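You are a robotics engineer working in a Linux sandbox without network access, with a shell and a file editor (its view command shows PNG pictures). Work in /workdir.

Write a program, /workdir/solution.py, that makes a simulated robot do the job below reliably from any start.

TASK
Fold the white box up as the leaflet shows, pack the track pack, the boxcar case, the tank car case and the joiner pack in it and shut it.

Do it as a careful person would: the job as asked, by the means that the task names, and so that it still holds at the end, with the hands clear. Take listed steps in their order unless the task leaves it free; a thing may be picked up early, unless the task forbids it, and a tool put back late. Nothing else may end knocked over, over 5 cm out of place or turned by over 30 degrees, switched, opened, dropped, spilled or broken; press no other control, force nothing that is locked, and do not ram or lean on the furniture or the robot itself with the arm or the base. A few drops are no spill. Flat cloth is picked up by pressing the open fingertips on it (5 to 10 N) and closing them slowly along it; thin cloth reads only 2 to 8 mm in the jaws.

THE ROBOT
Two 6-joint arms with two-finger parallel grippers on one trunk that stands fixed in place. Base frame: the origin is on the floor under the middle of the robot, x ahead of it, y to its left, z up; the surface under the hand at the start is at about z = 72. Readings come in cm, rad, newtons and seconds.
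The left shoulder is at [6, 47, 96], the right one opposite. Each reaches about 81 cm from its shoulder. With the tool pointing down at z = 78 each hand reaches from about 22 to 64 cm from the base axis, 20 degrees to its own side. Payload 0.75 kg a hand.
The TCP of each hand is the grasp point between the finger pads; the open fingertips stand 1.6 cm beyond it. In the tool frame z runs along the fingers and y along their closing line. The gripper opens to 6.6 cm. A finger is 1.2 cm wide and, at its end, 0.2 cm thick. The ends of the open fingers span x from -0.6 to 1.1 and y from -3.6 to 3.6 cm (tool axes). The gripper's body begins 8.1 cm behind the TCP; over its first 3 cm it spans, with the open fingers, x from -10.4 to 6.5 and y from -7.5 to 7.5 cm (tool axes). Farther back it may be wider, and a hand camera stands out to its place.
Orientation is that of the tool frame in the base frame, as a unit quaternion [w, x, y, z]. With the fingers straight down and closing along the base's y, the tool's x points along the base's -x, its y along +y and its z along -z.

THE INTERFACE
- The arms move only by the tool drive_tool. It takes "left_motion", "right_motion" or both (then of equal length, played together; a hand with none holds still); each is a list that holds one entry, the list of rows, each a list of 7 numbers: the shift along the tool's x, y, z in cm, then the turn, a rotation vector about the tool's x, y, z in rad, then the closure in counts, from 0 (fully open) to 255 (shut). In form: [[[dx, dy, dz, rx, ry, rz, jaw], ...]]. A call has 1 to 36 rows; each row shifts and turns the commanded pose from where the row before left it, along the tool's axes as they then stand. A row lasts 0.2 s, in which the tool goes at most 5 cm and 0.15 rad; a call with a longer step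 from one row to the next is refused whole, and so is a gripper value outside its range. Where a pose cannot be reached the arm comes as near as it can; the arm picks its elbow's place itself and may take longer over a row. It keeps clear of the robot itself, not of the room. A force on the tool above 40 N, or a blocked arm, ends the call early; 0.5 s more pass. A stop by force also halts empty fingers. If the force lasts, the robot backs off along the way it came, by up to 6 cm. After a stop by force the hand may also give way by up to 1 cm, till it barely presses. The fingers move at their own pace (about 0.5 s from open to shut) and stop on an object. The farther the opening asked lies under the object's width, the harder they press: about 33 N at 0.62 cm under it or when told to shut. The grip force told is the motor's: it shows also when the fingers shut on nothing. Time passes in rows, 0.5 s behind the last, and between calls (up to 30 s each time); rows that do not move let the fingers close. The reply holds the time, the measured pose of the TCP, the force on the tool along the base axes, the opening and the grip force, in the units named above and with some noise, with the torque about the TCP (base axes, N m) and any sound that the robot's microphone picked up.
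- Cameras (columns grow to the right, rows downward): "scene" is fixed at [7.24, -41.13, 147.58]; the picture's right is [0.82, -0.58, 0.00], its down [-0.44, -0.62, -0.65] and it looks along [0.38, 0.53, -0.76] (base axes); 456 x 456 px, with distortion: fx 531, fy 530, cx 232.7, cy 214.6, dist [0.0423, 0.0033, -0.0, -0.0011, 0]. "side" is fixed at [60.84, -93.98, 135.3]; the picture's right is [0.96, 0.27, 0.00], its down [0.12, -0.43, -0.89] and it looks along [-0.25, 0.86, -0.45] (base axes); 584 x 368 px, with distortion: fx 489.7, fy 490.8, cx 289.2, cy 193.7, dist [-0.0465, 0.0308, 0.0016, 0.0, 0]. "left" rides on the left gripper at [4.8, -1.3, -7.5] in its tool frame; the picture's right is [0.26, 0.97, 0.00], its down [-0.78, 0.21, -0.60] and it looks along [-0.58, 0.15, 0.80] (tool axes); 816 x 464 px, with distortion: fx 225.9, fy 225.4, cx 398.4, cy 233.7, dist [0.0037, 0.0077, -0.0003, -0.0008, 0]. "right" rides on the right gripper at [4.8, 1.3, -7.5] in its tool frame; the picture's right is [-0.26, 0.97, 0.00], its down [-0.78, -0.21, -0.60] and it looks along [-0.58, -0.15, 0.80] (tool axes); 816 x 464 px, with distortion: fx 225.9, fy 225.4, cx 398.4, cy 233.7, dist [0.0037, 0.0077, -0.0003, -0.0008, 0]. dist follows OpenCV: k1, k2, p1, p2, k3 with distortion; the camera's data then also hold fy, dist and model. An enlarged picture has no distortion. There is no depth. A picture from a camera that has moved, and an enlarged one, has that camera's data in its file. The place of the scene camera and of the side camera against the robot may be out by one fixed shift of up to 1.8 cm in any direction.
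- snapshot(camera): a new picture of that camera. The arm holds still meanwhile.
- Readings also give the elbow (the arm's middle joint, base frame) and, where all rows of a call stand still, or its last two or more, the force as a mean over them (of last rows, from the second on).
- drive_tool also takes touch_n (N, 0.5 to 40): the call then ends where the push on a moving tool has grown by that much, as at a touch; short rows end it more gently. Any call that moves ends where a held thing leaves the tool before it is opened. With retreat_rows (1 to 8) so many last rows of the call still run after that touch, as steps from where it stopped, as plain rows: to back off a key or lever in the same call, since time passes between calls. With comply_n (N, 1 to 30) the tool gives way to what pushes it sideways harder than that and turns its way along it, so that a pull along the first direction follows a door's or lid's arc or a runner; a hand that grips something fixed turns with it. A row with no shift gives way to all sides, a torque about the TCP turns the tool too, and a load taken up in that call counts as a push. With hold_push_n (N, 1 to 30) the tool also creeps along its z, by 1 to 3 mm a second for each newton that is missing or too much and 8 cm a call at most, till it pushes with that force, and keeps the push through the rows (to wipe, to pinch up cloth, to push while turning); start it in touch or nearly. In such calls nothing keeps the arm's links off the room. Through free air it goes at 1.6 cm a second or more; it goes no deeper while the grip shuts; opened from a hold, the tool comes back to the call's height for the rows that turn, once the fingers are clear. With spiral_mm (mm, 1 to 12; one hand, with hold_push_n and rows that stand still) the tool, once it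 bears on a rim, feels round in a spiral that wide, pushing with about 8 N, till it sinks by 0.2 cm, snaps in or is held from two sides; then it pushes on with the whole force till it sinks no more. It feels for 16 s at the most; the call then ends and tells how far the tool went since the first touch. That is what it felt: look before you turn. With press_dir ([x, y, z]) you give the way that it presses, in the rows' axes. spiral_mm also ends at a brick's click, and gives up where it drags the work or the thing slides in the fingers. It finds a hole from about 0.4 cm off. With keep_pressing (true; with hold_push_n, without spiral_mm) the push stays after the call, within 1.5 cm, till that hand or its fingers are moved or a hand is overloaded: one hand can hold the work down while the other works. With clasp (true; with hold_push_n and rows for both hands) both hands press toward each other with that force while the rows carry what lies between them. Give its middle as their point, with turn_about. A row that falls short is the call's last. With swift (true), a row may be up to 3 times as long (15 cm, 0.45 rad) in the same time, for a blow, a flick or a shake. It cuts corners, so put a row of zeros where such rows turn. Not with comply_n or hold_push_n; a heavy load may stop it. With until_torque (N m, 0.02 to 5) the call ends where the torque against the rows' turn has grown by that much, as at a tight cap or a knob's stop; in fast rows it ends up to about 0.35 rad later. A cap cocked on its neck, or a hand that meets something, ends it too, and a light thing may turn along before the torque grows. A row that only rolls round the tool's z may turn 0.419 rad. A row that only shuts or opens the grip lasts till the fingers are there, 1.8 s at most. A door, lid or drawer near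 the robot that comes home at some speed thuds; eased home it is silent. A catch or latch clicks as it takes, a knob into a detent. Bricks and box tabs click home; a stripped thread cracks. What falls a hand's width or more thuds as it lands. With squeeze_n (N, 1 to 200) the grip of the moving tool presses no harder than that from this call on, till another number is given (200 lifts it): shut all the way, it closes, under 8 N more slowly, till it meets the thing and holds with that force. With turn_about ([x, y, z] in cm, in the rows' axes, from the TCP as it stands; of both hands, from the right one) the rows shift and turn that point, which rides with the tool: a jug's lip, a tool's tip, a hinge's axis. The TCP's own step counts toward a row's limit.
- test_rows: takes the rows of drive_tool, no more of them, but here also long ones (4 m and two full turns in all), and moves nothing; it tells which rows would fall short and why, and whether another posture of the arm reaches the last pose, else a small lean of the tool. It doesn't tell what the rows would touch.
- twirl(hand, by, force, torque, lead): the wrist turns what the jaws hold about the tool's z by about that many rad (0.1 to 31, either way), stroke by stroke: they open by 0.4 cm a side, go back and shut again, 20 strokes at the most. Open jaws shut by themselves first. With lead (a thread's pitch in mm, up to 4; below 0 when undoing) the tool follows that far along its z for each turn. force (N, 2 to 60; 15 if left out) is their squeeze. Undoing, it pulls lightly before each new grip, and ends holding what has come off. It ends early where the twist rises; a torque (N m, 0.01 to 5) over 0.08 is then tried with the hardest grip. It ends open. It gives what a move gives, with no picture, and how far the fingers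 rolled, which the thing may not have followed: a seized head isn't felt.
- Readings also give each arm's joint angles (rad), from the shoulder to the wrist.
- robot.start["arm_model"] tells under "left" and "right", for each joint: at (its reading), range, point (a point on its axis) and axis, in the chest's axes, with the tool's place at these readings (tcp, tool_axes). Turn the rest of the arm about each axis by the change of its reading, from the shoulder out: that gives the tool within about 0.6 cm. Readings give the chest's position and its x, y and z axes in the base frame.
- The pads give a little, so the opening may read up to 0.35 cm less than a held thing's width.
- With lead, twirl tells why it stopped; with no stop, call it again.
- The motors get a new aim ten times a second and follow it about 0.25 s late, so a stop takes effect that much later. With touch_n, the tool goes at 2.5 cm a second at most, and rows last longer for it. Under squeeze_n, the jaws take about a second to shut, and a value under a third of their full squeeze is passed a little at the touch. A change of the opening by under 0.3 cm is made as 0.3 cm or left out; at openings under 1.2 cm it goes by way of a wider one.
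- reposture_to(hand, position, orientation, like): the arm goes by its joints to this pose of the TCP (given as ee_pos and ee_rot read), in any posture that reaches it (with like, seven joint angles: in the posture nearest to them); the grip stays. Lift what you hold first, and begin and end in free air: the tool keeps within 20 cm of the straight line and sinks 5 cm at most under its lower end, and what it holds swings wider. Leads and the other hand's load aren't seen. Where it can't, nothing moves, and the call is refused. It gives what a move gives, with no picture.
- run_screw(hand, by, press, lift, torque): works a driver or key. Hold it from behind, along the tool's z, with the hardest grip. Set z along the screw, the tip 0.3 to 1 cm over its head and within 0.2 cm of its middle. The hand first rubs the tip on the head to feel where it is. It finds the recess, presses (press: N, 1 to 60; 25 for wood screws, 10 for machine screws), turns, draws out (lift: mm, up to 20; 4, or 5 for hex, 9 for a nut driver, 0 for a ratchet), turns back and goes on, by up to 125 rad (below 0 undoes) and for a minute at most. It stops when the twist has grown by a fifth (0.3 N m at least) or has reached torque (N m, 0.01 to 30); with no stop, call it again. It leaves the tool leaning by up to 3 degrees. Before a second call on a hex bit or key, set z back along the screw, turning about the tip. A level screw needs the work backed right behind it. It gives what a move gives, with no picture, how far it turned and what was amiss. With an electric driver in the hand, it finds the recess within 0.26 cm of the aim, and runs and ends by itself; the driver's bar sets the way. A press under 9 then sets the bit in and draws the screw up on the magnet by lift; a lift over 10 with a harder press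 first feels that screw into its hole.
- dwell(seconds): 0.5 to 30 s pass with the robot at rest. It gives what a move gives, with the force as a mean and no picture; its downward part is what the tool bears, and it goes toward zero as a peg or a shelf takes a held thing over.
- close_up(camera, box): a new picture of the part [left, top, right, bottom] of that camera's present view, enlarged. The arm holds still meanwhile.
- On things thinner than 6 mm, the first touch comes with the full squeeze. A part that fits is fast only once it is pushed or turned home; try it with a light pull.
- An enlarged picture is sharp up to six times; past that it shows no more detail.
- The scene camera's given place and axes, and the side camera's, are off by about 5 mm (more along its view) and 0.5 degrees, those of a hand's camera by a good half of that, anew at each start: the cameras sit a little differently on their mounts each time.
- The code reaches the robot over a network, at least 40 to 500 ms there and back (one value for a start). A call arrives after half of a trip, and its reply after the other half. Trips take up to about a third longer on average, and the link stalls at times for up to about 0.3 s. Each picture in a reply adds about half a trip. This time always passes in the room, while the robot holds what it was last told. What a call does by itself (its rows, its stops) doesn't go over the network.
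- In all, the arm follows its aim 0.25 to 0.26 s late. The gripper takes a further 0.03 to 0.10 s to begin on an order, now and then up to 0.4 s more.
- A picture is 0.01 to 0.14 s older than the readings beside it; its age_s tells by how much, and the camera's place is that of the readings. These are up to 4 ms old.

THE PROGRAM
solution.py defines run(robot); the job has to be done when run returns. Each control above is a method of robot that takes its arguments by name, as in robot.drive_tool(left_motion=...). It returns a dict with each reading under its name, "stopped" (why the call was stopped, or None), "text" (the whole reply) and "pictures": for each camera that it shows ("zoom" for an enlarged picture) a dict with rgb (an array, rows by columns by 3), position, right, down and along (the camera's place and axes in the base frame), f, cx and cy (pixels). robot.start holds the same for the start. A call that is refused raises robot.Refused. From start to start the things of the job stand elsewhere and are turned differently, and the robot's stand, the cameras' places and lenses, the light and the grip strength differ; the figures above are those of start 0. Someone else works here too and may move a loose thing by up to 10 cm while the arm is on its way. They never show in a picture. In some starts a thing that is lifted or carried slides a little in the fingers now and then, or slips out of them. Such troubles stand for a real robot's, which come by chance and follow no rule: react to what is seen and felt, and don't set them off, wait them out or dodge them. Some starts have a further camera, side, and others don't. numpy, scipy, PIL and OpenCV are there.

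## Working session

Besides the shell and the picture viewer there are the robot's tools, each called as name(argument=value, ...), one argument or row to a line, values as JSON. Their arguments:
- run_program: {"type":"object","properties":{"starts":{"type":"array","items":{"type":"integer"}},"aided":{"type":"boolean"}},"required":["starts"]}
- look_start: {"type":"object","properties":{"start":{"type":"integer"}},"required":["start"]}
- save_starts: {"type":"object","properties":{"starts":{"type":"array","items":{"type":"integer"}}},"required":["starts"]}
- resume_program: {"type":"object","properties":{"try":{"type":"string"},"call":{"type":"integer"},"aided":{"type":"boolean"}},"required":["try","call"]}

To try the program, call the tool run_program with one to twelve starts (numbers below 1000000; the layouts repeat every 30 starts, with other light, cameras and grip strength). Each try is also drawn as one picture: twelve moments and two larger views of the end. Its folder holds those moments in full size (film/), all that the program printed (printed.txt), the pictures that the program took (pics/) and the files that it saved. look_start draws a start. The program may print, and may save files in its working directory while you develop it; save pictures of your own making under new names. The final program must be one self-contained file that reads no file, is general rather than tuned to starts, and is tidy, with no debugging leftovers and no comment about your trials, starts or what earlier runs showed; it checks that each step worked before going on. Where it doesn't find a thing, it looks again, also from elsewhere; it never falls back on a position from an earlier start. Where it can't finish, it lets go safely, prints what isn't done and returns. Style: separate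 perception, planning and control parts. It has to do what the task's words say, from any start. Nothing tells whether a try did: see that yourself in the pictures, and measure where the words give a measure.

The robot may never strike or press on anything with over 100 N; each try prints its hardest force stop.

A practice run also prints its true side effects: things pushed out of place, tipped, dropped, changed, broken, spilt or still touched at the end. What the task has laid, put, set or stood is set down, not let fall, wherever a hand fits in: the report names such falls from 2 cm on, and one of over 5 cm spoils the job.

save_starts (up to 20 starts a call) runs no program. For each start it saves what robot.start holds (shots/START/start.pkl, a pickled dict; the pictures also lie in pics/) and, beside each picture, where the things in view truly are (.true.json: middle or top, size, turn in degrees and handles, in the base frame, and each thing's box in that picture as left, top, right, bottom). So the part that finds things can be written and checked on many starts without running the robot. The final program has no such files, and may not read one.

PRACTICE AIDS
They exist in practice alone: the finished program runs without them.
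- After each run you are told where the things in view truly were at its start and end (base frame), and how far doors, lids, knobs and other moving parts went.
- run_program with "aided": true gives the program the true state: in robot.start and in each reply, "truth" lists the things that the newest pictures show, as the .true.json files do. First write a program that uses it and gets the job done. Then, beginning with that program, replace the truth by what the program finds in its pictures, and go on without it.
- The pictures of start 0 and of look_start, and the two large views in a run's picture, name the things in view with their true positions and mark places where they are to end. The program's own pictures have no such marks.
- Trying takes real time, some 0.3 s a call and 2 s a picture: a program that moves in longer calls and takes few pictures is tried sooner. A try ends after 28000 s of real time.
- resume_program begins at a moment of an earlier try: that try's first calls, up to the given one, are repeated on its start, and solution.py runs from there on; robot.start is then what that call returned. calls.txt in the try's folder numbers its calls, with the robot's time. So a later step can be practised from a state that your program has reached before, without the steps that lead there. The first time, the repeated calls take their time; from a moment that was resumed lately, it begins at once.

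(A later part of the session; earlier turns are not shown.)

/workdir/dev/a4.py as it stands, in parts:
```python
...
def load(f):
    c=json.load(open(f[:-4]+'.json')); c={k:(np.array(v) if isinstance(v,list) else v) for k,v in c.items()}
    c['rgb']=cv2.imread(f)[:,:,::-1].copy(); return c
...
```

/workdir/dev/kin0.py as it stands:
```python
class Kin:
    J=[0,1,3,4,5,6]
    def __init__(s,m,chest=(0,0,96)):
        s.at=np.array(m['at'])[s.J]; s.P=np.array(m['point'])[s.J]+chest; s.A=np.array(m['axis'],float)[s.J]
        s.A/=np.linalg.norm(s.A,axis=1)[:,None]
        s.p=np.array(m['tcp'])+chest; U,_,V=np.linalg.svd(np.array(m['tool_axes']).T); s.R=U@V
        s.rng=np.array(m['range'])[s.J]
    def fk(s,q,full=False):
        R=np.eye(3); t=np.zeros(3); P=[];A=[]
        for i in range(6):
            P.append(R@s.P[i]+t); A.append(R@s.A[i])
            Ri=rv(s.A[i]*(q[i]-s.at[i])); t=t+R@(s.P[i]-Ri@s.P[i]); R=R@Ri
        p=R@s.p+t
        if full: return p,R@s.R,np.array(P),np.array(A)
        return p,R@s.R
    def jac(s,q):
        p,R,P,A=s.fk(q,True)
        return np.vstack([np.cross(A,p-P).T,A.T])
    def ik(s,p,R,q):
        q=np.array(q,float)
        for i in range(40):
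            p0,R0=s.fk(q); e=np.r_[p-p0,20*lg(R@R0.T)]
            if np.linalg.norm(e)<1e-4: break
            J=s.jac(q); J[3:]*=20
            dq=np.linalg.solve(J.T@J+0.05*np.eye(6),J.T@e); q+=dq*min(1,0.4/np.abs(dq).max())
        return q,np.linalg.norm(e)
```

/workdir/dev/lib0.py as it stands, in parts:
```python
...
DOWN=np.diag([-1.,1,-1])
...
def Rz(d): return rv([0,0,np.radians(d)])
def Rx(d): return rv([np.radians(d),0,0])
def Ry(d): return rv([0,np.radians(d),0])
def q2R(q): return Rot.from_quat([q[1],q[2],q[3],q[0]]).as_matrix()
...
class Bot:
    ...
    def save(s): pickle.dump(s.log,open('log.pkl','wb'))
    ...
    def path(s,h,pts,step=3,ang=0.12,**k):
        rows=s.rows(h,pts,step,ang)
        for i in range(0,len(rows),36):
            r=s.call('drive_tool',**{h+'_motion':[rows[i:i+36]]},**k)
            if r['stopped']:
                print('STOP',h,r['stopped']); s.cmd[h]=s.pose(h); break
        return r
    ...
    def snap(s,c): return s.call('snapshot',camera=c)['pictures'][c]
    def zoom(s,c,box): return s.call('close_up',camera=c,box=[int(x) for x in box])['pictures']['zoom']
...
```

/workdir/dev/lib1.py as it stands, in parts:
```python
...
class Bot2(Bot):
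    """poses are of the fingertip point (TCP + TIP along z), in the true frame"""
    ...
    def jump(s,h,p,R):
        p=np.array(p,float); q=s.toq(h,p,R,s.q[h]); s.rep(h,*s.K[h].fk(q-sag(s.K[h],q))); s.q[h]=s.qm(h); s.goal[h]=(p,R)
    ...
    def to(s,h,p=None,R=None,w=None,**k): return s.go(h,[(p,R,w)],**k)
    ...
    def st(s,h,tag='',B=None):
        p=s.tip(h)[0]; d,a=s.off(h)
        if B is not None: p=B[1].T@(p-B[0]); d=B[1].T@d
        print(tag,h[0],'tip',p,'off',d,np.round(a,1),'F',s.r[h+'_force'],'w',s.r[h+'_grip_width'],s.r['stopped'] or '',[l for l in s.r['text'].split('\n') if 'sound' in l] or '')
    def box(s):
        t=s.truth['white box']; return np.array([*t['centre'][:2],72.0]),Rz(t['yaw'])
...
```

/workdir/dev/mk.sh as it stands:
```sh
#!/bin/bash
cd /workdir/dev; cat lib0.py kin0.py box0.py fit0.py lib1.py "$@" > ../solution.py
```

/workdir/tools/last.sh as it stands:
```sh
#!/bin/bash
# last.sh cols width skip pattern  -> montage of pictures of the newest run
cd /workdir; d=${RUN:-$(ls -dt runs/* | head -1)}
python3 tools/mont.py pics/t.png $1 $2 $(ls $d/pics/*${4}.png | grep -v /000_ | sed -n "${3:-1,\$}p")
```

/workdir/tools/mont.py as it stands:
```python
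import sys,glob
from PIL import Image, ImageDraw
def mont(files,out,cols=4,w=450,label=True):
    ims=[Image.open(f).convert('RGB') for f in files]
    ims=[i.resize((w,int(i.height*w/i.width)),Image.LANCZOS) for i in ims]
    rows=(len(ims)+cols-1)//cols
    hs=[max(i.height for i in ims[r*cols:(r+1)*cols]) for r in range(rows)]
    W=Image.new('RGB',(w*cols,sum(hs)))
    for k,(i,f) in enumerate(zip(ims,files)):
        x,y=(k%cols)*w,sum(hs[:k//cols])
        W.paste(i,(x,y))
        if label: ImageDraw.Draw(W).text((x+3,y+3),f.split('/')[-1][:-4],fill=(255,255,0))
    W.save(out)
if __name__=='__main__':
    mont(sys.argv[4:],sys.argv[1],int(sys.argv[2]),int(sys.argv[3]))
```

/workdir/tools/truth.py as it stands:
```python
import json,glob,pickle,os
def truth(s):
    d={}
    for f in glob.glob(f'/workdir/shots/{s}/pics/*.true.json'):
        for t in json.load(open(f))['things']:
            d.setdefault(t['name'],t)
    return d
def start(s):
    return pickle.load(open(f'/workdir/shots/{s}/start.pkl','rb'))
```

run_program(
  starts=[15],
  aided=true,
)

```text
start 15: the program ran to its end; ended at 97 s after 80 calls; force stops 2, the hardest at 43 N; side effects: none; picture: runs/014_start15/film.png
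truly, at the start (base frame, cm): white box middle [36.1, 13.2, 72.1], turned 12.0 degrees; track pack middle [42.5, -18.4, 73.5], turned -91.0 degrees; white box inside top [36.1, 13.4, 72.2], turned 12.0 degrees; boxcar case middle [28.5, -17.6, 73.6], turned -90.0 degrees; tank car case middle [35.5, -18.0, 73.6], turned -97.0 degrees; joiner pack middle [49.4, -18.8, 73.6], turned -99.0 degrees; packing board middle [39.0, -18.2, 72.3], turned -93.0 degrees; white box front wall middle [38.4, 2.4, 72.1], turned to -0.0 degrees (shut 90.0, open 0.0); white box left side middle [24.6, 10.9, 72.1], turned to -0.0 degrees (shut 90.0, open 0.0); white box wall top middle [38.9, -0.4, 72.1], turned to -0.0 degrees (shut 90.0, open 0.0); white box left front ear middle [26.9, 0.0, 72.1], turned to -0.0 degrees (shut 90.0, open 0.0); white box back wall middle [33.8, 24.1, 72.1], turned to -0.0 degrees (shut 90.0, open 0.0); white box right side middle [47.6, 15.6, 72.1], turned to -0.0 degrees (shut 90.0, open 0.0); white box inner wall middle [39.5, -3.1, 72.1], turned to 0.0 degrees (shut 90.0, open 0.0); white box left back ear middle [22.4, 21.6, 72.1], turned to 0.0 degrees (shut 90.0, open 0.0); white box right front ear middle [49.8, 4.7, 72.1], turned to -0.0 degrees (shut 90.0, open 0.0)
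truly, at the end (base frame, cm): white box middle [36.3, 17.0, 72.1], turned 12.0 degrees; track pack middle [42.5, -18.4, 73.5], turned -91.0 degrees; white box inside top [36.3, 17.1, 72.2], turned 12.0 degrees; boxcar case middle [28.5, -17.6, 73.6], turned -90.0 degrees; tank car case middle [35.5, -18.0, 73.6], turned -97.0 degrees; joiner pack middle [49.4, -18.8, 73.6], turned -99.0 degrees; white box lid middle [31.9, 38.3, 72.1], turned to 0.0 degrees (shut 90.0, open 0.0); white box inner wall middle [39.6, 0.6, 72.1], turned to -0.1 degrees (shut 90.0, open 0.0); white box wall top middle [39.1, 3.4, 72.1], turned to -0.1 degrees (shut 90.0, open 0.0); white box front wall middle [38.5, 6.2, 72.1], turned to 0.1 degrees (shut 90.0, open 0.0); white box lid flap middle [29.9, 48.4, 72.1], turned to 0.3 degrees (shut 90.0, open 0.0); white box left lid wing middle [21.3, 36.5, 72.1], turned to 0.5 degrees (shut 90.0, open 0.0); white box right lid wing middle [42.5, 40.9, 72.1], turned to 0.6 degrees (shut 90.0, open 0.0); white box back wall middle [34.1, 27.9, 72.1], turned to -0.0 degrees (shut 90.0, open 0.0); white box right front ear middle [50.0, 8.4, 72.1], turned to 0.0 degrees (shut 90.0, open 0.0); white box left front ear middle [27.1, 3.8, 72.1], turned to 0.0 degrees (shut 90.0, open 0.0)
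truly, parts that move: white box front wall turns from 90 (shut) to 0 (open) degrees: -0 at the start, -0 to 0.1 on the way, 0.1 at the end; white box left side turns from 90 (shut) to 0 (open) degrees: -0 at the start, -0 to -0 on the way, -0 at the end; white box wall top turns from 90 (shut) to 0 (open) degrees: -0 at the start, -0.1 to -0 on the way, -0.1 at the end; white box left front ear turns from 90 (shut) to 0 (open) degrees: -0 at the start, -0 to -0 on the way, 0 at the end; white box back wall turns from 90 (shut) to 0 (open) degrees: -0 at the start, -0.1 to -0 on the way, -0 at the end; white box right side turns from 90 (shut) to 0 (open) degrees: -0 at the start, -0 to -0 on the way, -0 at the end; white box inner wall turns from 90 (shut) to 0 (open) degrees: 0 at the start, -0.1 to 0 on the way, -0.1 at the end; white box left back ear turns from 90 (shut) to 0 (open) degrees: 0 at the start, 0 to 0 on the way, 0 at the end
.6  
push l tip [-0.1  20.47  0.07] off [1.38 0.93 1.07] [-0.5 -1.1  0.7] F [-4.1, 2.6, 3.7] w 6.6  
sq r tip [  0.23 -17.71  -0.26] off [ 0.23 -0.99 -0.1 ] [-0.6  0.7 -0.3] F [-8.1, -12.3, 14.6] w 1.03  
up r tip [ -0.73 -17.05   0.91] off [-0.73 -0.33 -1.44] [-1.   1.2  0.2] F [10.0, 8.4, -5.6] w 0.0  
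  LOOK up [36.4, 16.9, 72.1] 11.0 0 {'right lid wing': 0.6}
  LOOK before [36.3, 17.1, 72.1] 11.0 0 {'right lid wing': 0.6}
down [6, 3, 0.3] r tip [  0.01 -16.33   0.42] off [0.01 0.39 0.58] [ 0.7 -0.2  0.4] F [-10.2, -10.4, 4.6] w 6.6  
push l tip [ 0.01 19.98  0.07] off [1.38 0.98 1.07] [-0.3 -1.3  0.7] F [-5.0, 4.0, 6.1] w 6.6  
sq r tip [  0.18 -16.25   0.34] off [0.18 0.47 0.5 ] [ 1.1 -0.5  0.4] F [-5.7, -5.8, 2.3] w 0.0  
up r tip [ -0.2  -16.67   2.18] off [-0.2   0.04 -0.16] [ 0.2 -0.1  0.3] F [13.5, 12.9, -5.6] w 0.0  
  LOOK up [36.5, 16.6, 72.1] 12.0 0 {'right lid wing': 0.6}
  LOOK before [36.4, 16.9, 72.1] 12.0 0 {'right lid wing': 0.6}
down [15, 3, 1.5] r tip [  0.31 -16.62   0.86] off [0.31 0.19 0.51] [ 0.4 -0.4  0.3] F [-10.4, -10.5, 4.1] w 6.6  
push l tip [ 0.36 20.09  0.15] off [1.42 0.85 1.15] [-0.2 -1.   0.5] F [-4.8, 3.1, 3.3] w 6.6  
sq r tip [  0.48 -16.5    0.8 ] off [0.48 0.31 0.45] [ 0.8 -0.7  0.3] F [-4.3, -4.5, 2.3] w 0.07  
up r tip [  0.07 -16.78   2.85] off [ 0.07  0.03 -0.  ] [ 0.4 -0.1 -0.2] F [10.2, 11.3, -5.1] w 0.07  
  LOOK up [36.4, 16.9, 72.1] 12.0 0 {'right lid wing': 0.6}
  LOOK before [36.3, 16.9, 72.1] 12.0 0 {'right lid wing': 0.6}
down [6, 1.5, 1.5] r tip [  0.08 -16.37   0.43] off [0.08 0.35 0.59] [ 0.8 -0.3  0.2] F [-4.9, -4.7, 8.6] w 6.58  
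push l tip [ 0.47 20.14  0.15] off [1.43 0.92 1.15] [-0.3 -1.1  0.7] F [-4.3, 2.4, 3.1] w 6.6  
sq r tip [  0.32 -16.63  -0.07] off [0.32 0.09 0.09] [ 0.9 -0.2  0.1] F [2.5, 1.3, 1.2] w 0.0  
up r tip [ -0.29 -17.08   1.66] off [-0.29 -0.37 -0.68] [-0.2  0.8 -0.4] F [11.7, 11.6, -5.6] w 0.0  
  LOOK up [36.3, 16.9, 72.1] 12.0 0 {'right lid wing': 0.6}
  LOOK before [36.3, 17.0, 72.1] 12.0 0 {'right lid wing': 0.6}
down [6, 12, 3] r tip [  0.27 -16.45   0.42] off [0.27 0.27 0.58] [ 0.7 -0.3  0.2] F [-13.4, -14.3, 6.6] w 6.6  
push l tip [ 0.42 19.97  0.14] off [1.41 0.85 1.14] [-0.4 -1.2  0.7] F [-4.0, 2.6, 3.2] w 6.6  
sq r tip [  0.37 -16.34   0.12] off [0.37 0.37 0.28] [ 0.9 -0.5  0.6] F [-5.5, -6.1, 2.8] w 0.07  
up r tip [ -0.01 -16.63   2.26] off [-0.01  0.09 -0.08] [0.1 0.1 0.3] F [7.5, 6.7, -4.0] w 0.07  
  LOOK up [36.3, 17.0, 72.1] 12.0 0 {'right lid wing': 0.6}
```

```bash
cd /workdir && head -30 runs/014_start15/printed.txt; ls runs/014_start15/pics | head -40; tools/last.sh 3 600 '1,$' 'zoom*'
```

```text
calib left [ 0.3  -0.29 -0.19] [1.58 0.14 0.55] 125 0.21
calib right [-2.26  2.2  -0.54] [-4.54 -9.16  1.21] 65 0.35
STOP left stopped in row 4 (left hand): the force on the tool passed its limit at 43 N (the readings are from after the stop); the commanded pose is now the measured one
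press l tip [ 0.29 19.92  0.05] off [ 0.29 -0.08  1.05] [-0.1 -0.4 -0. ] F [1.9, -0.9, 3.4] w 6.52 stopped in row 4 (left hand): the force on the tool passed its limit at 43 N (the readings are from after the stop); the commanded pose is now the measured one 
slid l tip [ 1.44 23.35  0.17] off [ 1.44 -1.65  1.17] [-1.6 -3.1 -0.3] F [4.0, -9.2, 12.1] w 6.6  
  LOOK before [36.6, 16.4, 72.1] 11.0 0 {'right lid wing': 0.6}
down [6, 3, 1.5] r tip [  0.19 -16.7    0.39] off [0.19 0.02 0.55] [ 0.3 -0.4  0.3] F [-8.2, -8.6, 9.1] w 6.6  
push l tip [-0.06 20.41  0.04] off [1.48 0.66 1.04] [-0.3 -1.1  0.5] F [-7.3, 16.4, 32.8] w 6.59  
STOP right stopped in row 1 (left hand): the force on the tool passed its limit at 40 N (the readings are from after the stop); the commanded pose is now the measured one
sq r tip [  0.45 -16.77   0.21] off [ 0.45 -0.05  0.37] [ 0.5 -0.3  0. ] F [-2.3, -2.0, -0.2] w 4.62 stopped in row 1 (left hand): the force on the tool passed its limit at 40 N (the readings are from after the stop); the commanded pose is now the measured one 
up r tip [  0.7  -16.63   3.24] off [0.7  0.09 0.9 ] [ 1.1 -0.8 -0.7] F [11.8, 10.4, -4.8] w 1.92  
  LOOK up [36.5, 16.5, 72.1] 11.0 0 {'right lid wing': 0.6}
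  LOOK before [36.5, 16.6, 72.1] 11.0 0 {}
down [6, 6, 1.5] r tip [ -0.38 -16.88   0.39] off [-0.38 -0.17  0.55] [-0.4  0.9  0.2] F [-16.8, -19.9, 19.8] w 6.6  
push l tip [-0.1  20.47  0.07] off [1.38 0.93 1.07] [-0.5 -1.1  0.7] F [-4.1, 2.6, 3.7] w 6.6  
sq r tip [  0.23 -17.71  -0.26] off [ 0.23 -0.99 -0.1 ] [-0.6  0.7 -0.3] F [-8.1, -12.3, 14.6] w 1.03  
up r tip [ -0.73 -17.05   0.91] off [-0.73 -0.33 -1.44] [-1.   1.2  0.2] F [10.0, 8.4, -5.6] w 0.0  
  LOOK up [36.4, 16.9, 72.1] 11.0 0 {'right lid wing': 0.6}
  LOOK before [36.3, 17.1, 72.1] 11.0 0 {'right lid wing': 0.6}
down [6, 3, 0.3] r tip [  0.01 -16.33   0.42] off [0.01 0.39 0.58] [ 0.7 -0.2  0.4] F [-10.2, -10.4, 4.6] w 6.6  
push l tip [ 0.01 19.98  0.07] off [1.38 0.98 1.07] [-0.3 -1.3  0.7] F [-5.0, 4.0, 6.1] w 6.6  
sq r tip [  0.18 -16.25   0.34] off [0.18 0.47 0.5 ] [ 1.1 -0.5  0.4] F [-5.7, -5.8, 2.3] w 0.0  
up r tip [ -0.2  -16.67   2.18] off [-0.2   0.04 -0.16] [ 0.2 -0.1  0.3] F [13.5, 12.9, -5.6] w 0.0  
  LOOK up [36.5, 16.6, 72.1] 12.0 0 {'right lid wing': 0.6}
  LOOK before [36.4, 16.9, 72.1] 12.0 0 {'right lid wing': 0.6}
down [15, 3, 1.5] r tip [  0.31 -16.62   0.86] off [0.31 0.19 0.51] [ 0.4 -0.4  0.3] F [-10.4, -10.5, 4.1] w 6.6  
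push l tip [ 0.36 20.09  0.15] off [1.42 0.85 1.15] [-0.2 -1.   0.5] F [-4.8, 3.1, 3.3] w 6.6  
sq r tip [  0.48 -16.5    0.8 ] off [0.48 0.31 0.45] [ 0.8 -0.7  0.3] F [-4.3, -4.5, 2.3] w 0.07  
up r tip [  0.07 -16.78   2.85] off [ 0.07  0.03 -0.  ] [ 0.4 -0.1 -0.2] F [10.2, 11.3, -5.1] w 0.07  
  LOOK up [36.4, 16.9, 72.1] 12.0 0 {'right lid wing': 0.6}
000_left.json
000_left.png
000_right.json
000_right.png
000_scene.json
000_scene.png
000_side.json
000_side.png
002_left.json
002_left.png
004_right.json
004_right.png
011_scene.json
011_scene.png
019_zoom.json
019_zoom.png
020_zoom.json
020_zoom.png
023_scene.json
023_scene.png
033_zoom.json
033_zoom.png
034_zoom.json
034_zoom.png
037_scene.json
037_scene.png
047_zoom.json
047_zoom.png
048_zoom.json
048_zoom.png
051_scene.json
051_scene.png
061_zoom.json
061_zoom.png
062_zoom.json
062_zoom.png
065_scene.json
065_scene.png
075_zoom.json
075_zoom.png
```

View /workdir/pics/t.png

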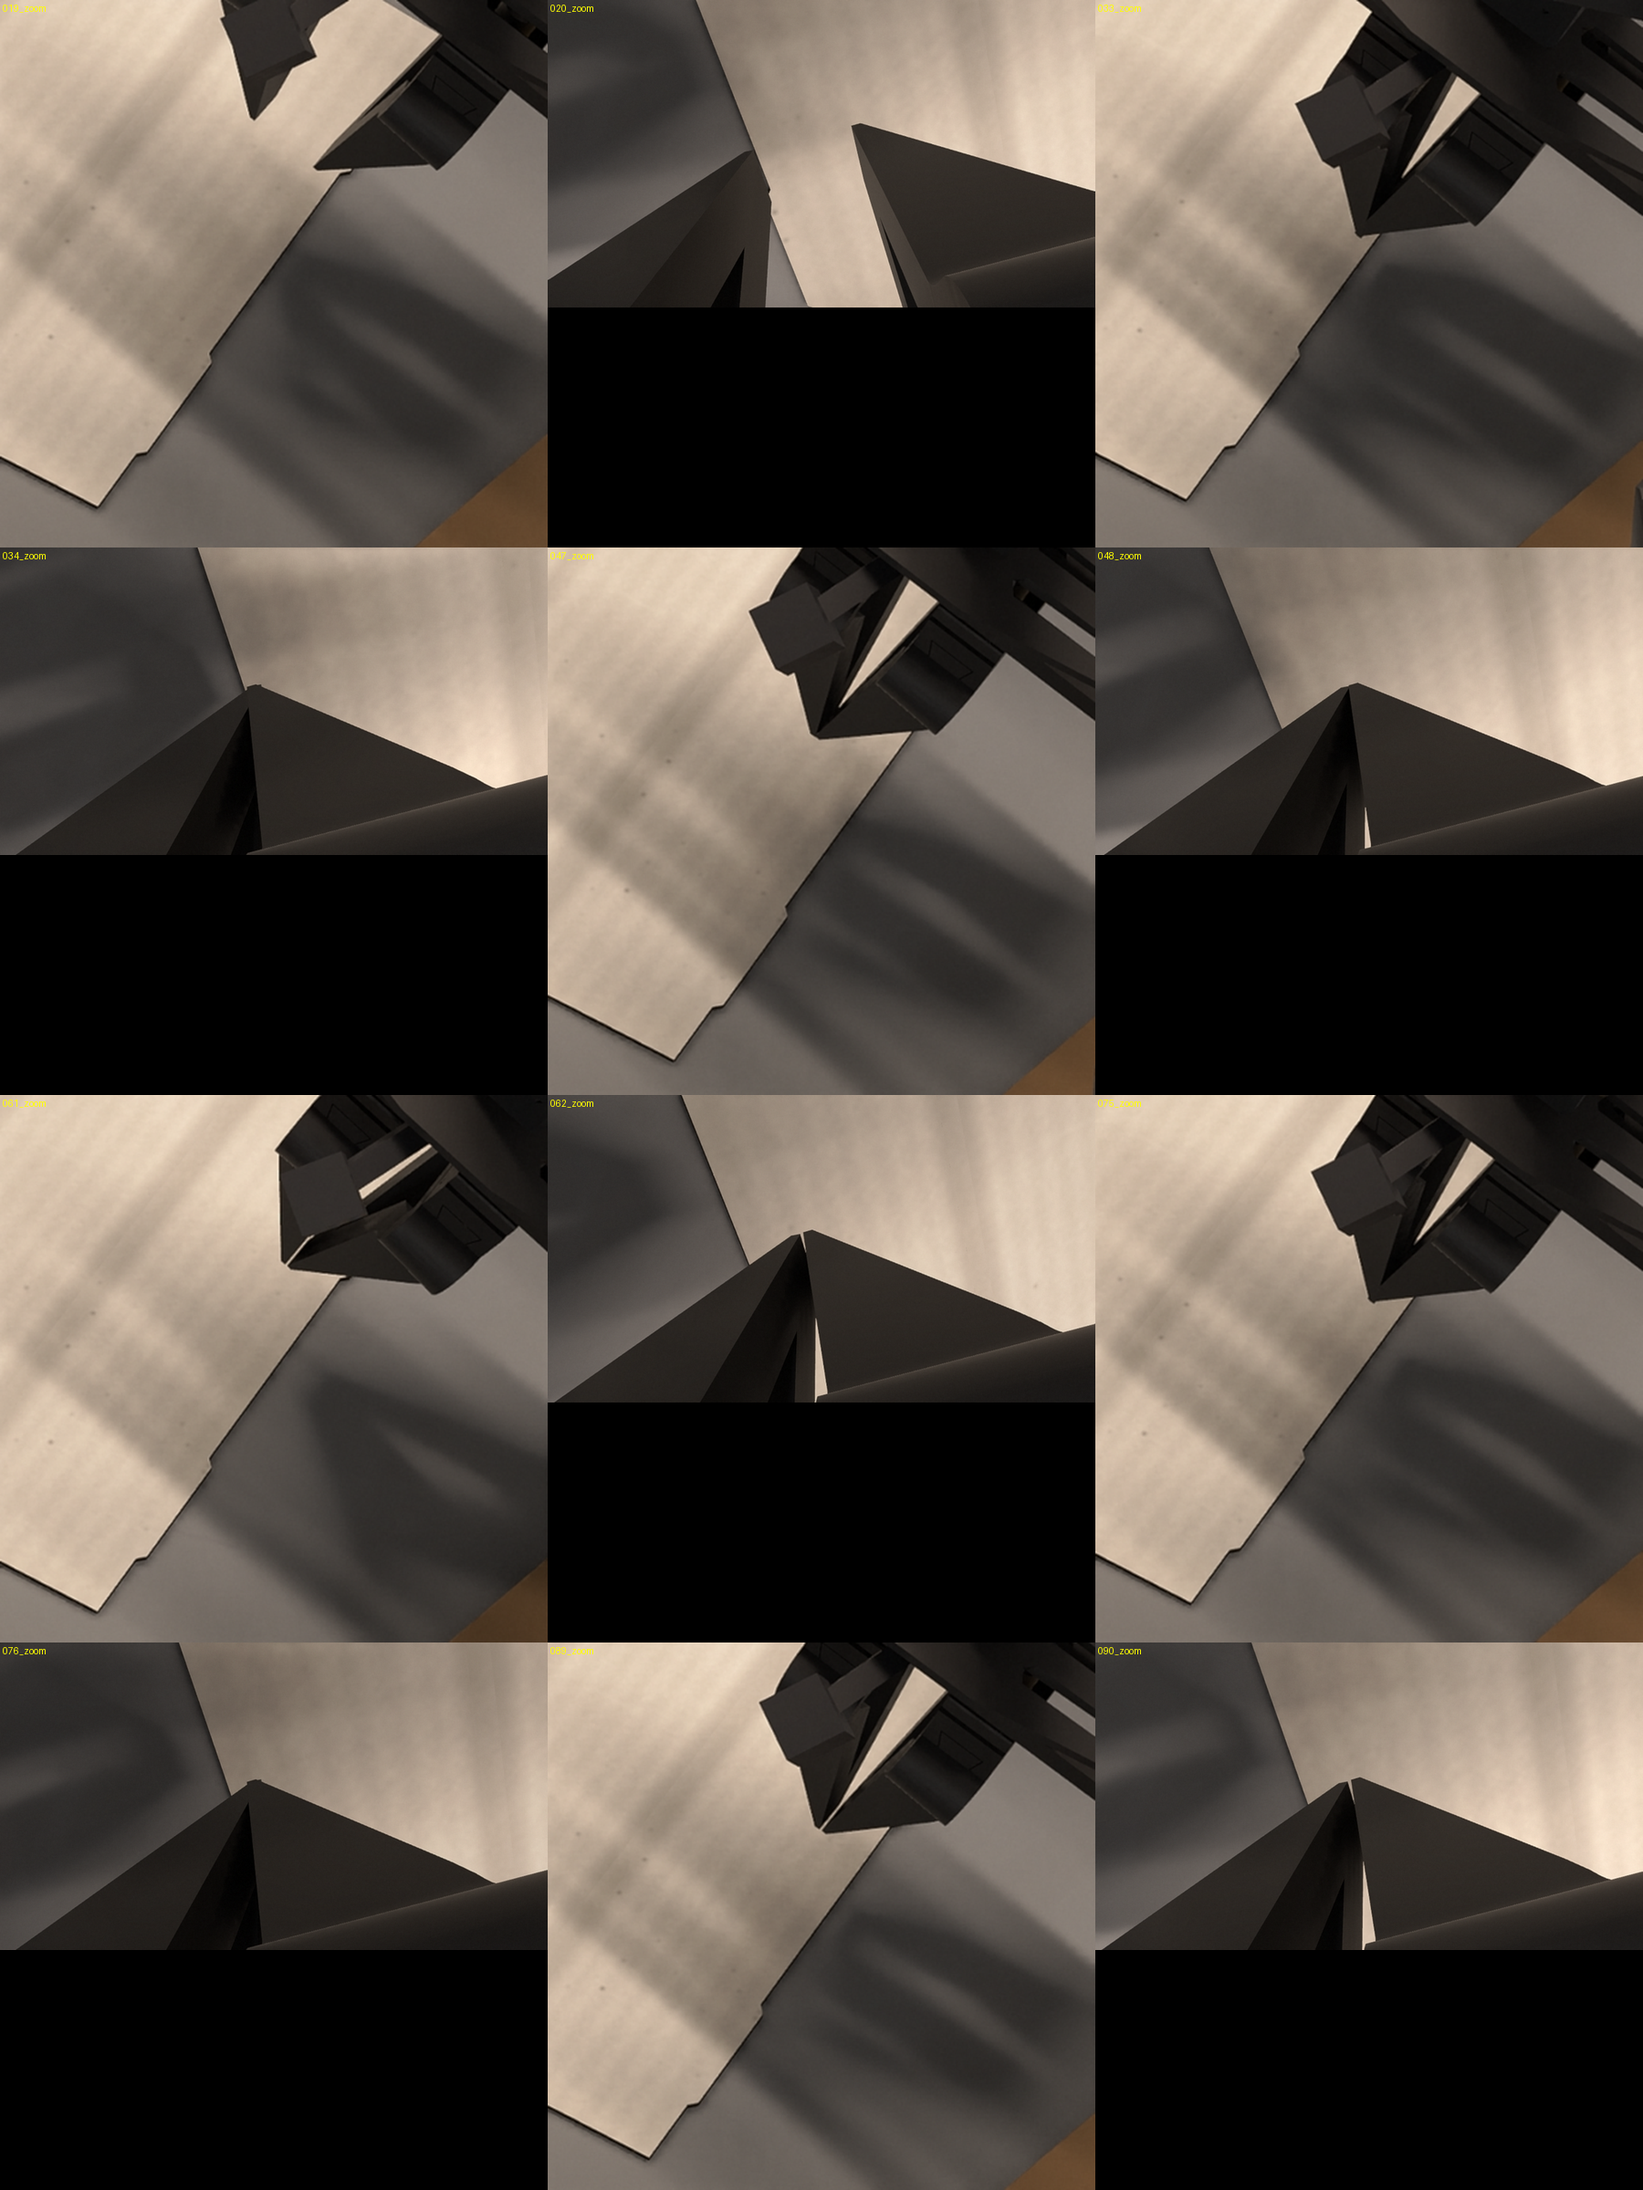

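```bash
cd /workdir
cat > dev/a6.py <<'EOF'
import sys,pickle,glob
exec(open('/workdir/dev/lib0.py').read()); exec(open('/workdir/dev/kin0.py').read())
sys.path.insert(0,'/workdir/tools'); from truth import *
D=[]
for f in sorted(glob.glob('/workdir/runs/*/log.pkl')):
    s=int(f.split('start')[1].split('/')[0]); st=start(s); L=pickle.load(open(f,'rb'))
    bad={'left':False,'right':False}
    for e in L:
        r=e['reply']
        if r.get('stopped'): bad={'left':True,'right':True}
        if e['name']=='reposture_to': bad[e['args']['hand']]=False
        if e['name'] not in('drive_tool','reposture_to'): continue
        for h in bad:
            if bad[h] or not(h+'_motion' in e['args'] or e['args'].get('hand')==h): continue
            K=Kin(st['arm_model'][h]); q=np.array(r[h+'_joint angles'])[Kin.J]
            qm,_=K.ik(np.array(r[h+'_ee_pos']),q2R(r[h+'_ee_rot']),q); qc,er=K.ik(*e['cmd'][h],qm)
            if er>0.05: continue
            J=K.jac(qm); tau=J[:3].T@r[h+'_force']/100+J[3:].T@r[h+'_torque']
            p,R,P,A=K.fk(qm,True); g=np.array([0,0,-1.])
            up,fore,tool=(P[2]-P[1])/30,(P[4]-P[2])/30,R[:,2]
            G=np.array([[np.cross(d,g)@a for d in(up,fore,tool,R[:,0],R[:,1])] for a in A])
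            D.append((s,h,qm,qc,tau,G,q))
print(len(D)); print(np.abs(np.array([d[2]-d[6] for d in D])).max(0)*1e3)
for j in range(6):
    y=np.array([d[3][j]-d[2][j] for d in D])*1e3; X=np.array([[d[4][j],*d[5][j],1] for d in D])
    c=np.linalg.lstsq(X,y,rcond=1e-3)[0]; r=y-X@c
    print(j,'compl mrad/Nm, grav',c,'K',-1e3/c[0],'res',r.std().round(2),'y',y.std().round(1),'tau pct',np.percentile(np.abs(X[:,0]),[25,50,75]))
print(start(15)['arm_model']['left']); print(L[5]['reply']['text'][:1500])
EOF
python3 dev/a6.py
```

```text
388
[2.46 2.95 4.17 6.1  4.34 7.25]
0 compl mrad/Nm, grav [-3.63  0.    0.    0.    0.    0.    0.29] K 275.15888379238845 res 5.01 y 5.5 tau pct [0.18 0.34 0.59]
1 compl mrad/Nm, grav [ -3.2   10.38 -14.94  -2.16   2.53  -3.21  -5.87] K 312.0523812956054 res 10.15 y 12.6 tau pct [0.29 0.79 1.6 ]
2 compl mrad/Nm, grav [ -3.99   0.25 -19.81  -3.13   3.09   1.52   9.76] K 250.84524072149102 res 6.04 y 11.4 tau pct [1.3  2.19 2.84]
3 compl mrad/Nm, grav [ -2.22  -0.     0.   -14.29   1.19   1.23  -0.88] K 450.3441632738616 res 6.07 y 6.7 tau pct [0.08 0.16 0.28]
4 compl mrad/Nm, grav [ -0.64  -3.36   6.07 -10.78   1.61  -0.37  -2.  ] K 1568.3467377641111 res 7.0 y 7.5 tau pct [0.5  1.39 1.85]
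5 compl mrad/Nm, grav [-52.38  10.95  -9.86  -0.     2.56   0.2   -0.36] K 19.09210138158237 res 6.56 y 8.4 tau pct [0.05 0.08 0.11]
{'at': [0.92241, 0.37333, 0.0, 1.24233, 0.00157, 1.54915, 0.917], 'range': [[-3.05433, 3.05433], [-1.81514, 1.22173], [0.0, 0.0], [0.03491, 3.10669], [-3.05433, 3.05433], [-1.8326, 2.19911], [-3.05433, 3.05433]], 'point': [[6.0, 47.0, -4.81], [6.0, 47.0, 0.0], [6.0, 47.0, 0.0], [15.96, 33.86, 25.76], [28.02, 17.93, 24.87], [34.05, 9.97, 24.42], [33.89, 10.15, 13.95]], 'axis': [[0.0, 0.0, -1.0], [0.7971, 0.6039, 0.0], [0.0, 0.0, 0.0], [0.7971, 0.6039, 0.0], [-0.6033, 0.7963, 0.0448], [0.797, 0.6039, -0.0016], [0.0153, -0.0175, 0.9997]], 'slides': [False, False, False, False, False, False, False], 'tcp': [33.75, 10.32, 4.45], 'tool_axes': [[-0.9999, 0.0045, 0.0146], [0.0048, 0.9998, 0.0175], [-0.0145, 0.0175, -0.9997]]}
t: 7.8
left_ee_pos: [31.32, 33.19, 76.68]
left_ee_rot: [0.006, 0.633, 0.774, -0.012]
left_force: [-1.9, -0.1, 3.5]
left_torque: [0.06, 0.06, 0.04]
left_grip_width: 6.6
left_finger_force: 0.0
left_joint angles: [0.482, 0.293, 0.0, 2.351, 0.052, 0.492, -0.937]
left_elbow: [18.68, 40.29, 122.98]
right_ee_pos: [40.21, -6.67, 85.89]
right_ee_rot: [-0.008, -0.109, 0.99, 0.088]
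right_force: [-6.0, -6.2, 0.7]
right_torque: [-0.09, 0.03, 0.15]
right_grip_width: 6.6
right_finger_force: 0.0
right_joint angles: [0.813, 0.646, 0.0, 1.295, 0.161, 1.105, 0.527]
right_elbow: [21.71, -30.4, 116.39]
left joints allow a turn about the tool's z of: [2.094, -4.014]
chest position: [0.01, -0.0, 95.99]
chest axes: [[1.0, 0.0, 0.0], [0.0, 1.0, 0.0], [0.0, 0.0, 1.0]]
```

```bash
cd /workdir && cat > dev/e9.py <<'EOF'
def run(robot):
    b=Bot2(robot)
    try:
        B=b.box(); W=lambda u,v,z: B[0]+B[1]@[u,v,z]; Rb=B[1]
        b.jump('right',[30,-40,100],DOWN)
        for h,L in (('left',[((0,14,20),0,0,0),((0,14,10),0,0,0),((-8,20,10),0,0,0),((8,0,10),0,0,0),((-5,-5,10),0,0,0),((0,0,10),45,0,0),((0,0,10),-45,0,0),((0,0,10),-90,0,0),((0,10,12),-135,0,0),((0,10,12),-180,0,0),
                           ((0,0,12),-90,-30,0),((0,0,12),-90,-55,0),((0,10,12),0,-30,0),((0,10,12),0,-50,0),((5,10,12),0,0,-30),((5,10,12),0,0,20),((0,10,12),-90,25,0),((0,14,20),0,0,0)]),
                    ('right',[((0,-20,16),0,10,0),((0,-10,12),0,20,0),((0,-10,12),0,40,0),((0,-5,12),0,55,0),((-5,-15,10),45,20,0),((-5,-15,10),90,20,0),((0,-10,12),90,45,0),((0,-15,12),135,20,0),((0,-15,12),180,20,0),((5,-12,12),0,25,-25),((0,-20,16),0,10,0)])):
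            for i,(p,yaw,rx,ry) in enumerate(L):
                R=Rb@Rx(rx)@Ry(ry)@Rz(yaw)@DOWN
                if i==0: b.jump(h,W(*p),R)
                else: b.to(h,W(*p),R,step=4,ang=0.12)
                b.snap(h)
                if i==0: b.zoom(h,[290,110,510,235])
            b.jump(h,[30,45 if h=='left' else -45,100],DOWN)
    finally: b.save()
EOF
dev/mk.sh e9.py; python3 - <<'EOF'
import sys; sys.path.insert(0,'/workdir/tools')
from truth import *
for s in range(30):
    t=truth(s); w=t['white box']; p=t['packing board']; print(s,w['centre'][:2],w['yaw'],p['centre'][:2],p['yaw'],end=' | ' if s%2==0 else '\n')
EOF
```

```text
0 [40.9, 17.2] -7.0 [43.8, -13.5] -96.0 | 1 [41.6, 10.6] 13.0 [35.5, -21.2] -64.0
2 [40.1, 28.5] 29.0 [43.3, -8.0] -104.0 | 3 [47.4, 24.8] -11.0 [44.0, -4.4] -99.0
4 [47.0, 20.9] 16.0 [43.0, -11.8] -85.0 | 5 [33.8, 22.3] -21.0 [41.3, -7.9] 114.0
6 [32.6, 26.6] 33.0 [43.8, -8.7] 130.0 | 7 [42.2, 20.7] -16.0 [43.3, -16.8] 83.0
8 [41.2, 6.9] -11.0 [48.8, -17.7] 70.0 | 9 [39.1, 21.7] -8.0 [42.5, -11.1] -94.0
10 [36.0, 9.5] 1.0 [48.8, -22.4] -94.0 | 11 [37.3, 34.9] 32.0 [40.4, -2.9] 115.0
12 [43.6, 21.5] -7.0 [49.3, -13.7] -2.0 | 13 [48.8, 28.7] -4.0 [51.7, -9.3] 68.0Traceback (most recent call last):
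  File "<stdin>", line 4, in <module>
KeyError: 'packing board'
```

run_program(
  starts=[15,10,45],
  aided=true,
)

```text
start 15: the program ran to its end; ended at 67 s after 63 calls; force stops 0; side effects: none; picture: runs/015_start15/film.png
truly, at the start (base frame, cm): white box middle [36.1, 13.2, 72.1], turned 12.0 degrees; track pack middle [42.5, -18.4, 73.5], turned -91.0 degrees; white box inside top [36.1, 13.4, 72.2], turned 12.0 degrees; boxcar case middle [28.5, -17.6, 73.6], turned -90.0 degrees; tank car case middle [35.5, -18.0, 73.6], turned -97.0 degrees; joiner pack middle [49.4, -18.8, 73.6], turned -99.0 degrees; packing board middle [39.0, -18.2, 72.3], turned -93.0 degrees; white box front wall middle [38.4, 2.4, 72.1], turned to -0.0 degrees (shut 90.0, open 0.0); white box left side middle [24.6, 10.9, 72.1], turned to -0.0 degrees (shut 90.0, open 0.0); white box wall top middle [38.9, -0.4, 72.1], turned to -0.0 degrees (shut 90.0, open 0.0); white box left front ear middle [26.9, 0.0, 72.1], turned to -0.0 degrees (shut 90.0, open 0.0); white box back wall middle [33.8, 24.1, 72.1], turned to -0.0 degrees (shut 90.0, open 0.0); white box right side middle [47.6, 15.6, 72.1], turned to -0.0 degrees (shut 90.0, open 0.0); white box inner wall middle [39.5, -3.1, 72.1], turned to 0.0 degrees (shut 90.0, open 0.0); white box left back ear middle [22.4, 21.6, 72.1], turned to 0.0 degrees (shut 90.0, open 0.0); white box right front ear middle [49.8, 4.7, 72.1], turned to -0.0 degrees (shut 90.0, open 0.0)
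truly, at the end (base frame, cm): white box middle [36.1, 13.2, 72.1], turned 12.0 degrees; track pack middle [42.5, -18.4, 73.5], turned -91.0 degrees; white box inside top [36.1, 13.4, 72.2], turned 12.0 degrees; boxcar case middle [28.5, -17.6, 73.6], turned -90.0 degrees; tank car case middle [35.5, -18.0, 73.6], turned -97.0 degrees; joiner pack middle [49.4, -18.8, 73.6], turned -99.0 degrees; white box lid flap middle [29.6, 44.6, 72.1], turned to 0.0 degrees (shut 90.0, open 0.0); white box lid middle [31.7, 34.6, 72.1], turned to 0.0 degrees (shut 90.0, open 0.0); white box right lid wing middle [42.2, 37.1, 72.1], turned to 0.0 degrees (shut 90.0, open 0.0); white box left lid wing middle [21.0, 32.7, 72.1], turned to 0.0 degrees (shut 90.0, open 0.0); white box back wall middle [33.8, 24.1, 72.1], turned to -0.0 degrees (shut 90.0, open 0.0); white box right back ear middle [45.3, 26.4, 72.1], turned to 0.0 degrees (shut 90.0, open 0.0); white box left back ear middle [22.4, 21.6, 72.1], turned to 0.0 degrees (shut 90.0, open 0.0); packing board middle [39.0, -18.2, 72.3], turned -93.0 degrees
truly, parts that move: white box front wall turns from 90 (shut) to 0 (open) degrees: -0 at the start, -0 to -0 on the way, -0 at the end; white box left side turns from 90 (shut) to 0 (open) degrees: -0 at the start, -0 to -0 on the way, -0 at the end; white box wall top turns from 90 (shut) to 0 (open) degrees: -0 at the start, -0 to -0 on the way, -0 at the end; white box left front ear turns from 90 (shut) to 0 (open) degrees: -0 at the start, -0 to -0 on the way, -0 at the end; white box back wall turns from 90 (shut) to 0 (open) degrees: -0 at the start, -0 to -0 on the way, -0 at the end; white box right side turns from 90 (shut) to 0 (open) degrees: -0 at the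 start, -0 to -0 on the way, -0 at the end; white box inner wall turns from 90 (shut) to 0 (open) degrees: 0 at the start, 0 to 0 on the way, 0 at the end; white box left back ear turns from 90 (shut) to 0 (open) degrees: 0 at the start, 0 to 0 on the way, 0 at the end

start 10: the program ran to its end; ended at 68 s after 63 calls; force stops 0; side effects: none; picture: runs/015_start10/film.png
truly, at the start (base frame, cm): white box middle [36.0, 9.5, 72.1], turned 1.0 degrees; track pack middle [52.3, -22.6, 73.5], turned -92.0 degrees; white box inside top [36.0, 9.6, 72.2], turned 1.0 degrees; boxcar case middle [38.3, -21.6, 73.6], turned -91.0 degrees; tank car case middle [45.3, -22.1, 73.6], turned -98.0 degrees; joiner pack middle [59.2, -23.2, 73.6], turned -100.0 degrees; packing board middle [48.8, -22.4, 72.3], turned -94.0 degrees; white box inner wall middle [36.3, -7.2, 72.1], turned to -0.0 degrees (shut 90.0, open 0.0); white box wall top middle [36.3, -4.4, 72.1], turned to -0.0 degrees (shut 90.0, open 0.0); white box left front ear middle [24.5, -1.8, 72.1], turned to -0.0 degrees (shut 90.0, open 0.0); white box left side middle [24.3, 9.3, 72.1], turned to 0.0 degrees (shut 90.0, open 0.0); white box front wall middle [36.2, -1.6, 72.1], turned to -0.0 degrees (shut 90.0, open 0.0); white box right front ear middle [47.9, -1.5, 72.1], turned to -0.0 degrees (shut 90.0, open 0.0); white box left back ear middle [24.2, 20.3, 72.1], turned to 0.0 degrees (shut 90.0, open 0.0); white box back wall middle [35.9, 20.6, 72.1], turned to -0.0 degrees (shut 90.0, open 0.0); white box right side middle [47.8, 9.7, 72.1], turned to 0.0 degrees (shut 90.0, open 0.0)
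truly, at the end (base frame, cm): white box middle [36.0, 9.5, 72.1], turned 1.0 degrees; track pack middle [52.3, -22.6, 73.5], turned -92.0 degrees; white box inside top [36.0, 9.6, 72.2], turned 1.0 degrees; boxcar case middle [38.3, -21.6, 73.6], turned -91.0 degrees; tank car case middle [45.3, -22.1, 73.6], turned -98.0 degrees; joiner pack middle [59.2, -23.2, 73.6], turned -100.0 degrees; white box lid flap middle [35.5, 41.5, 72.1], turned to 0.0 degrees (shut 90.0, open 0.0); white box left lid wing middle [24.9, 31.5, 72.1], turned to 0.0 degrees (shut 90.0, open 0.0); white box lid middle [35.7, 31.3, 72.1], turned to 0.0 degrees (shut 90.0, open 0.0); white box right lid wing middle [46.5, 31.8, 72.1], turned to 0.0 degrees (shut 90.0, open 0.0); white box back wall middle [35.9, 20.6, 72.1], turned to -0.0 degrees (shut 90.0, open 0.0); white box left back ear middle [24.2, 20.3, 72.1], turned to 0.0 degrees (shut 90.0, open 0.0); packing board middle [48.8, -22.4, 72.3], turned -94.0 degrees; white box right back ear middle [47.5, 20.7, 72.1], turned to 0.0 degrees (shut 90.0, open 0.0)
truly, parts that move: white box inner wall turns from 90 (shut) to 0 (open) degrees: -0 at the start, -0 to -0 on the way, -0 at the end; white box wall top turns from 90 (shut) to 0 (open) degrees: -0 at the start, -0 to -0 on the way, -0 at the end; white box left front ear turns from 90 (shut) to 0 (open) degrees: -0 at the start, -0 to -0 on the way, -0 at the end; white box left side turns from 90 (shut) to 0 (open) degrees: 0 at the start, 0 to 0 on the way, 0 at the end; white box front wall turns from 90 (shut) to 0 (open) degrees: -0 at the start, -0 to -0 on the way, -0 at the end; white box right front ear turns from 90 (shut) to 0 (open) degrees: -0 at the start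, -0 to -0 on the way, -0 at the end; white box left back ear turns from 90 (shut) to 0 (open) degrees: 0 at the start, 0 to 0 on the way, 0 at the end; white box back wall turns from 90 (shut) to 0 (open) degrees: -0 at the start, -0 to -0 on the way, -0 at the end

start 45: the program ran to its end; ended at 71 s after 63 calls; force stops 0; side effects: none; picture: runs/015_start45/film.png
truly, at the start (base frame, cm): white box middle [36.1, 13.2, 72.1], turned 12.0 degrees; track pack middle [42.5, -18.4, 73.5], turned -91.0 degrees; white box inside top [36.1, 13.4, 72.2], turned 12.0 degrees; boxcar case middle [28.5, -17.6, 73.6], turned -90.0 degrees; tank car case middle [35.5, -18.0, 73.6], turned -97.0 degrees; joiner pack middle [49.4, -18.8, 73.6], turned -99.0 degrees; packing board middle [39.0, -18.2, 72.3], turned -93.0 degrees; white box front wall middle [38.4, 2.4, 72.1], turned to -0.0 degrees (shut 90.0, open 0.0); white box inner wall middle [39.5, -3.1, 72.1], turned to 0.0 degrees (shut 90.0, open 0.0); white box left side middle [24.6, 10.9, 72.1], turned to -0.0 degrees (shut 90.0, open 0.0); white box wall top middle [38.9, -0.4, 72.1], turned to -0.0 degrees (shut 90.0, open 0.0); white box left front ear middle [26.9, 0.0, 72.1], turned to -0.0 degrees (shut 90.0, open 0.0); white box right side middle [47.6, 15.6, 72.1], turned to -0.0 degrees (shut 90.0, open 0.0); white box back wall middle [33.8, 24.1, 72.1], turned to -0.0 degrees (shut 90.0, open 0.0); white box right front ear middle [49.8, 4.7, 72.1], turned to -0.0 degrees (shut 90.0, open 0.0); white box left back ear middle [22.4, 21.6, 72.1], turned to 0.0 degrees (shut 90.0, open 0.0)
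truly, at the end (base frame, cm): white box middle [36.1, 13.2, 72.1], turned 12.0 degrees; track pack middle [42.5, -18.4, 73.5], turned -91.0 degrees; white box inside top [36.1, 13.4, 72.2], turned 12.0 degrees; boxcar case middle [28.5, -17.6, 73.6], turned -90.0 degrees; tank car case middle [35.5, -18.0, 73.6], turned -97.0 degrees; joiner pack middle [49.4, -18.8, 73.6], turned -99.0 degrees; white box lid flap middle [29.6, 44.6, 72.1], turned to 0.0 degrees (shut 90.0, open 0.0); white box lid middle [31.7, 34.6, 72.1], turned to 0.0 degrees (shut 90.0, open 0.0); white box right lid wing middle [42.2, 37.1, 72.1], turned to 0.0 degrees (shut 90.0, open 0.0); white box left lid wing middle [21.0, 32.7, 72.1], turned to 0.0 degrees (shut 90.0, open 0.0); white box back wall middle [33.8, 24.1, 72.1], turned to -0.0 degrees (shut 90.0, open 0.0); white box right back ear middle [45.3, 26.4, 72.1], turned to 0.0 degrees (shut 90.0, open 0.0); white box left back ear middle [22.4, 21.6, 72.1], turned to 0.0 degrees (shut 90.0, open 0.0); packing board middle [39.0, -18.2, 72.3], turned -93.0 degrees
truly, parts that move: white box front wall turns from 90 (shut) to 0 (open) degrees: -0 at the start, -0 to -0 on the way, -0 at the end; white box inner wall turns from 90 (shut) to 0 (open) degrees: 0 at the start, 0 to 0 on the way, 0 at the end; white box left side turns from 90 (shut) to 0 (open) degrees: -0 at the start, -0 to -0 on the way, -0 at the end; white box wall top turns from 90 (shut) to 0 (open) degrees: -0 at the start, -0 to -0 on the way, -0 at the end; white box left front ear turns from 90 (shut) to 0 (open) degrees: -0 at the start, -0 to -0 on the way, -0 at the end; white box right side turns from 90 (shut) to 0 (open) degrees: -0 at the start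, -0 to -0 on the way, -0 at the end; white box back wall turns from 90 (shut) to 0 (open) degrees: -0 at the start, -0 to -0 on the way, -0 at the end; white box right front ear turns from 90 (shut) to 0 (open) degrees: -0 at the start, -0 to -0 on the way, -0 at the end
```

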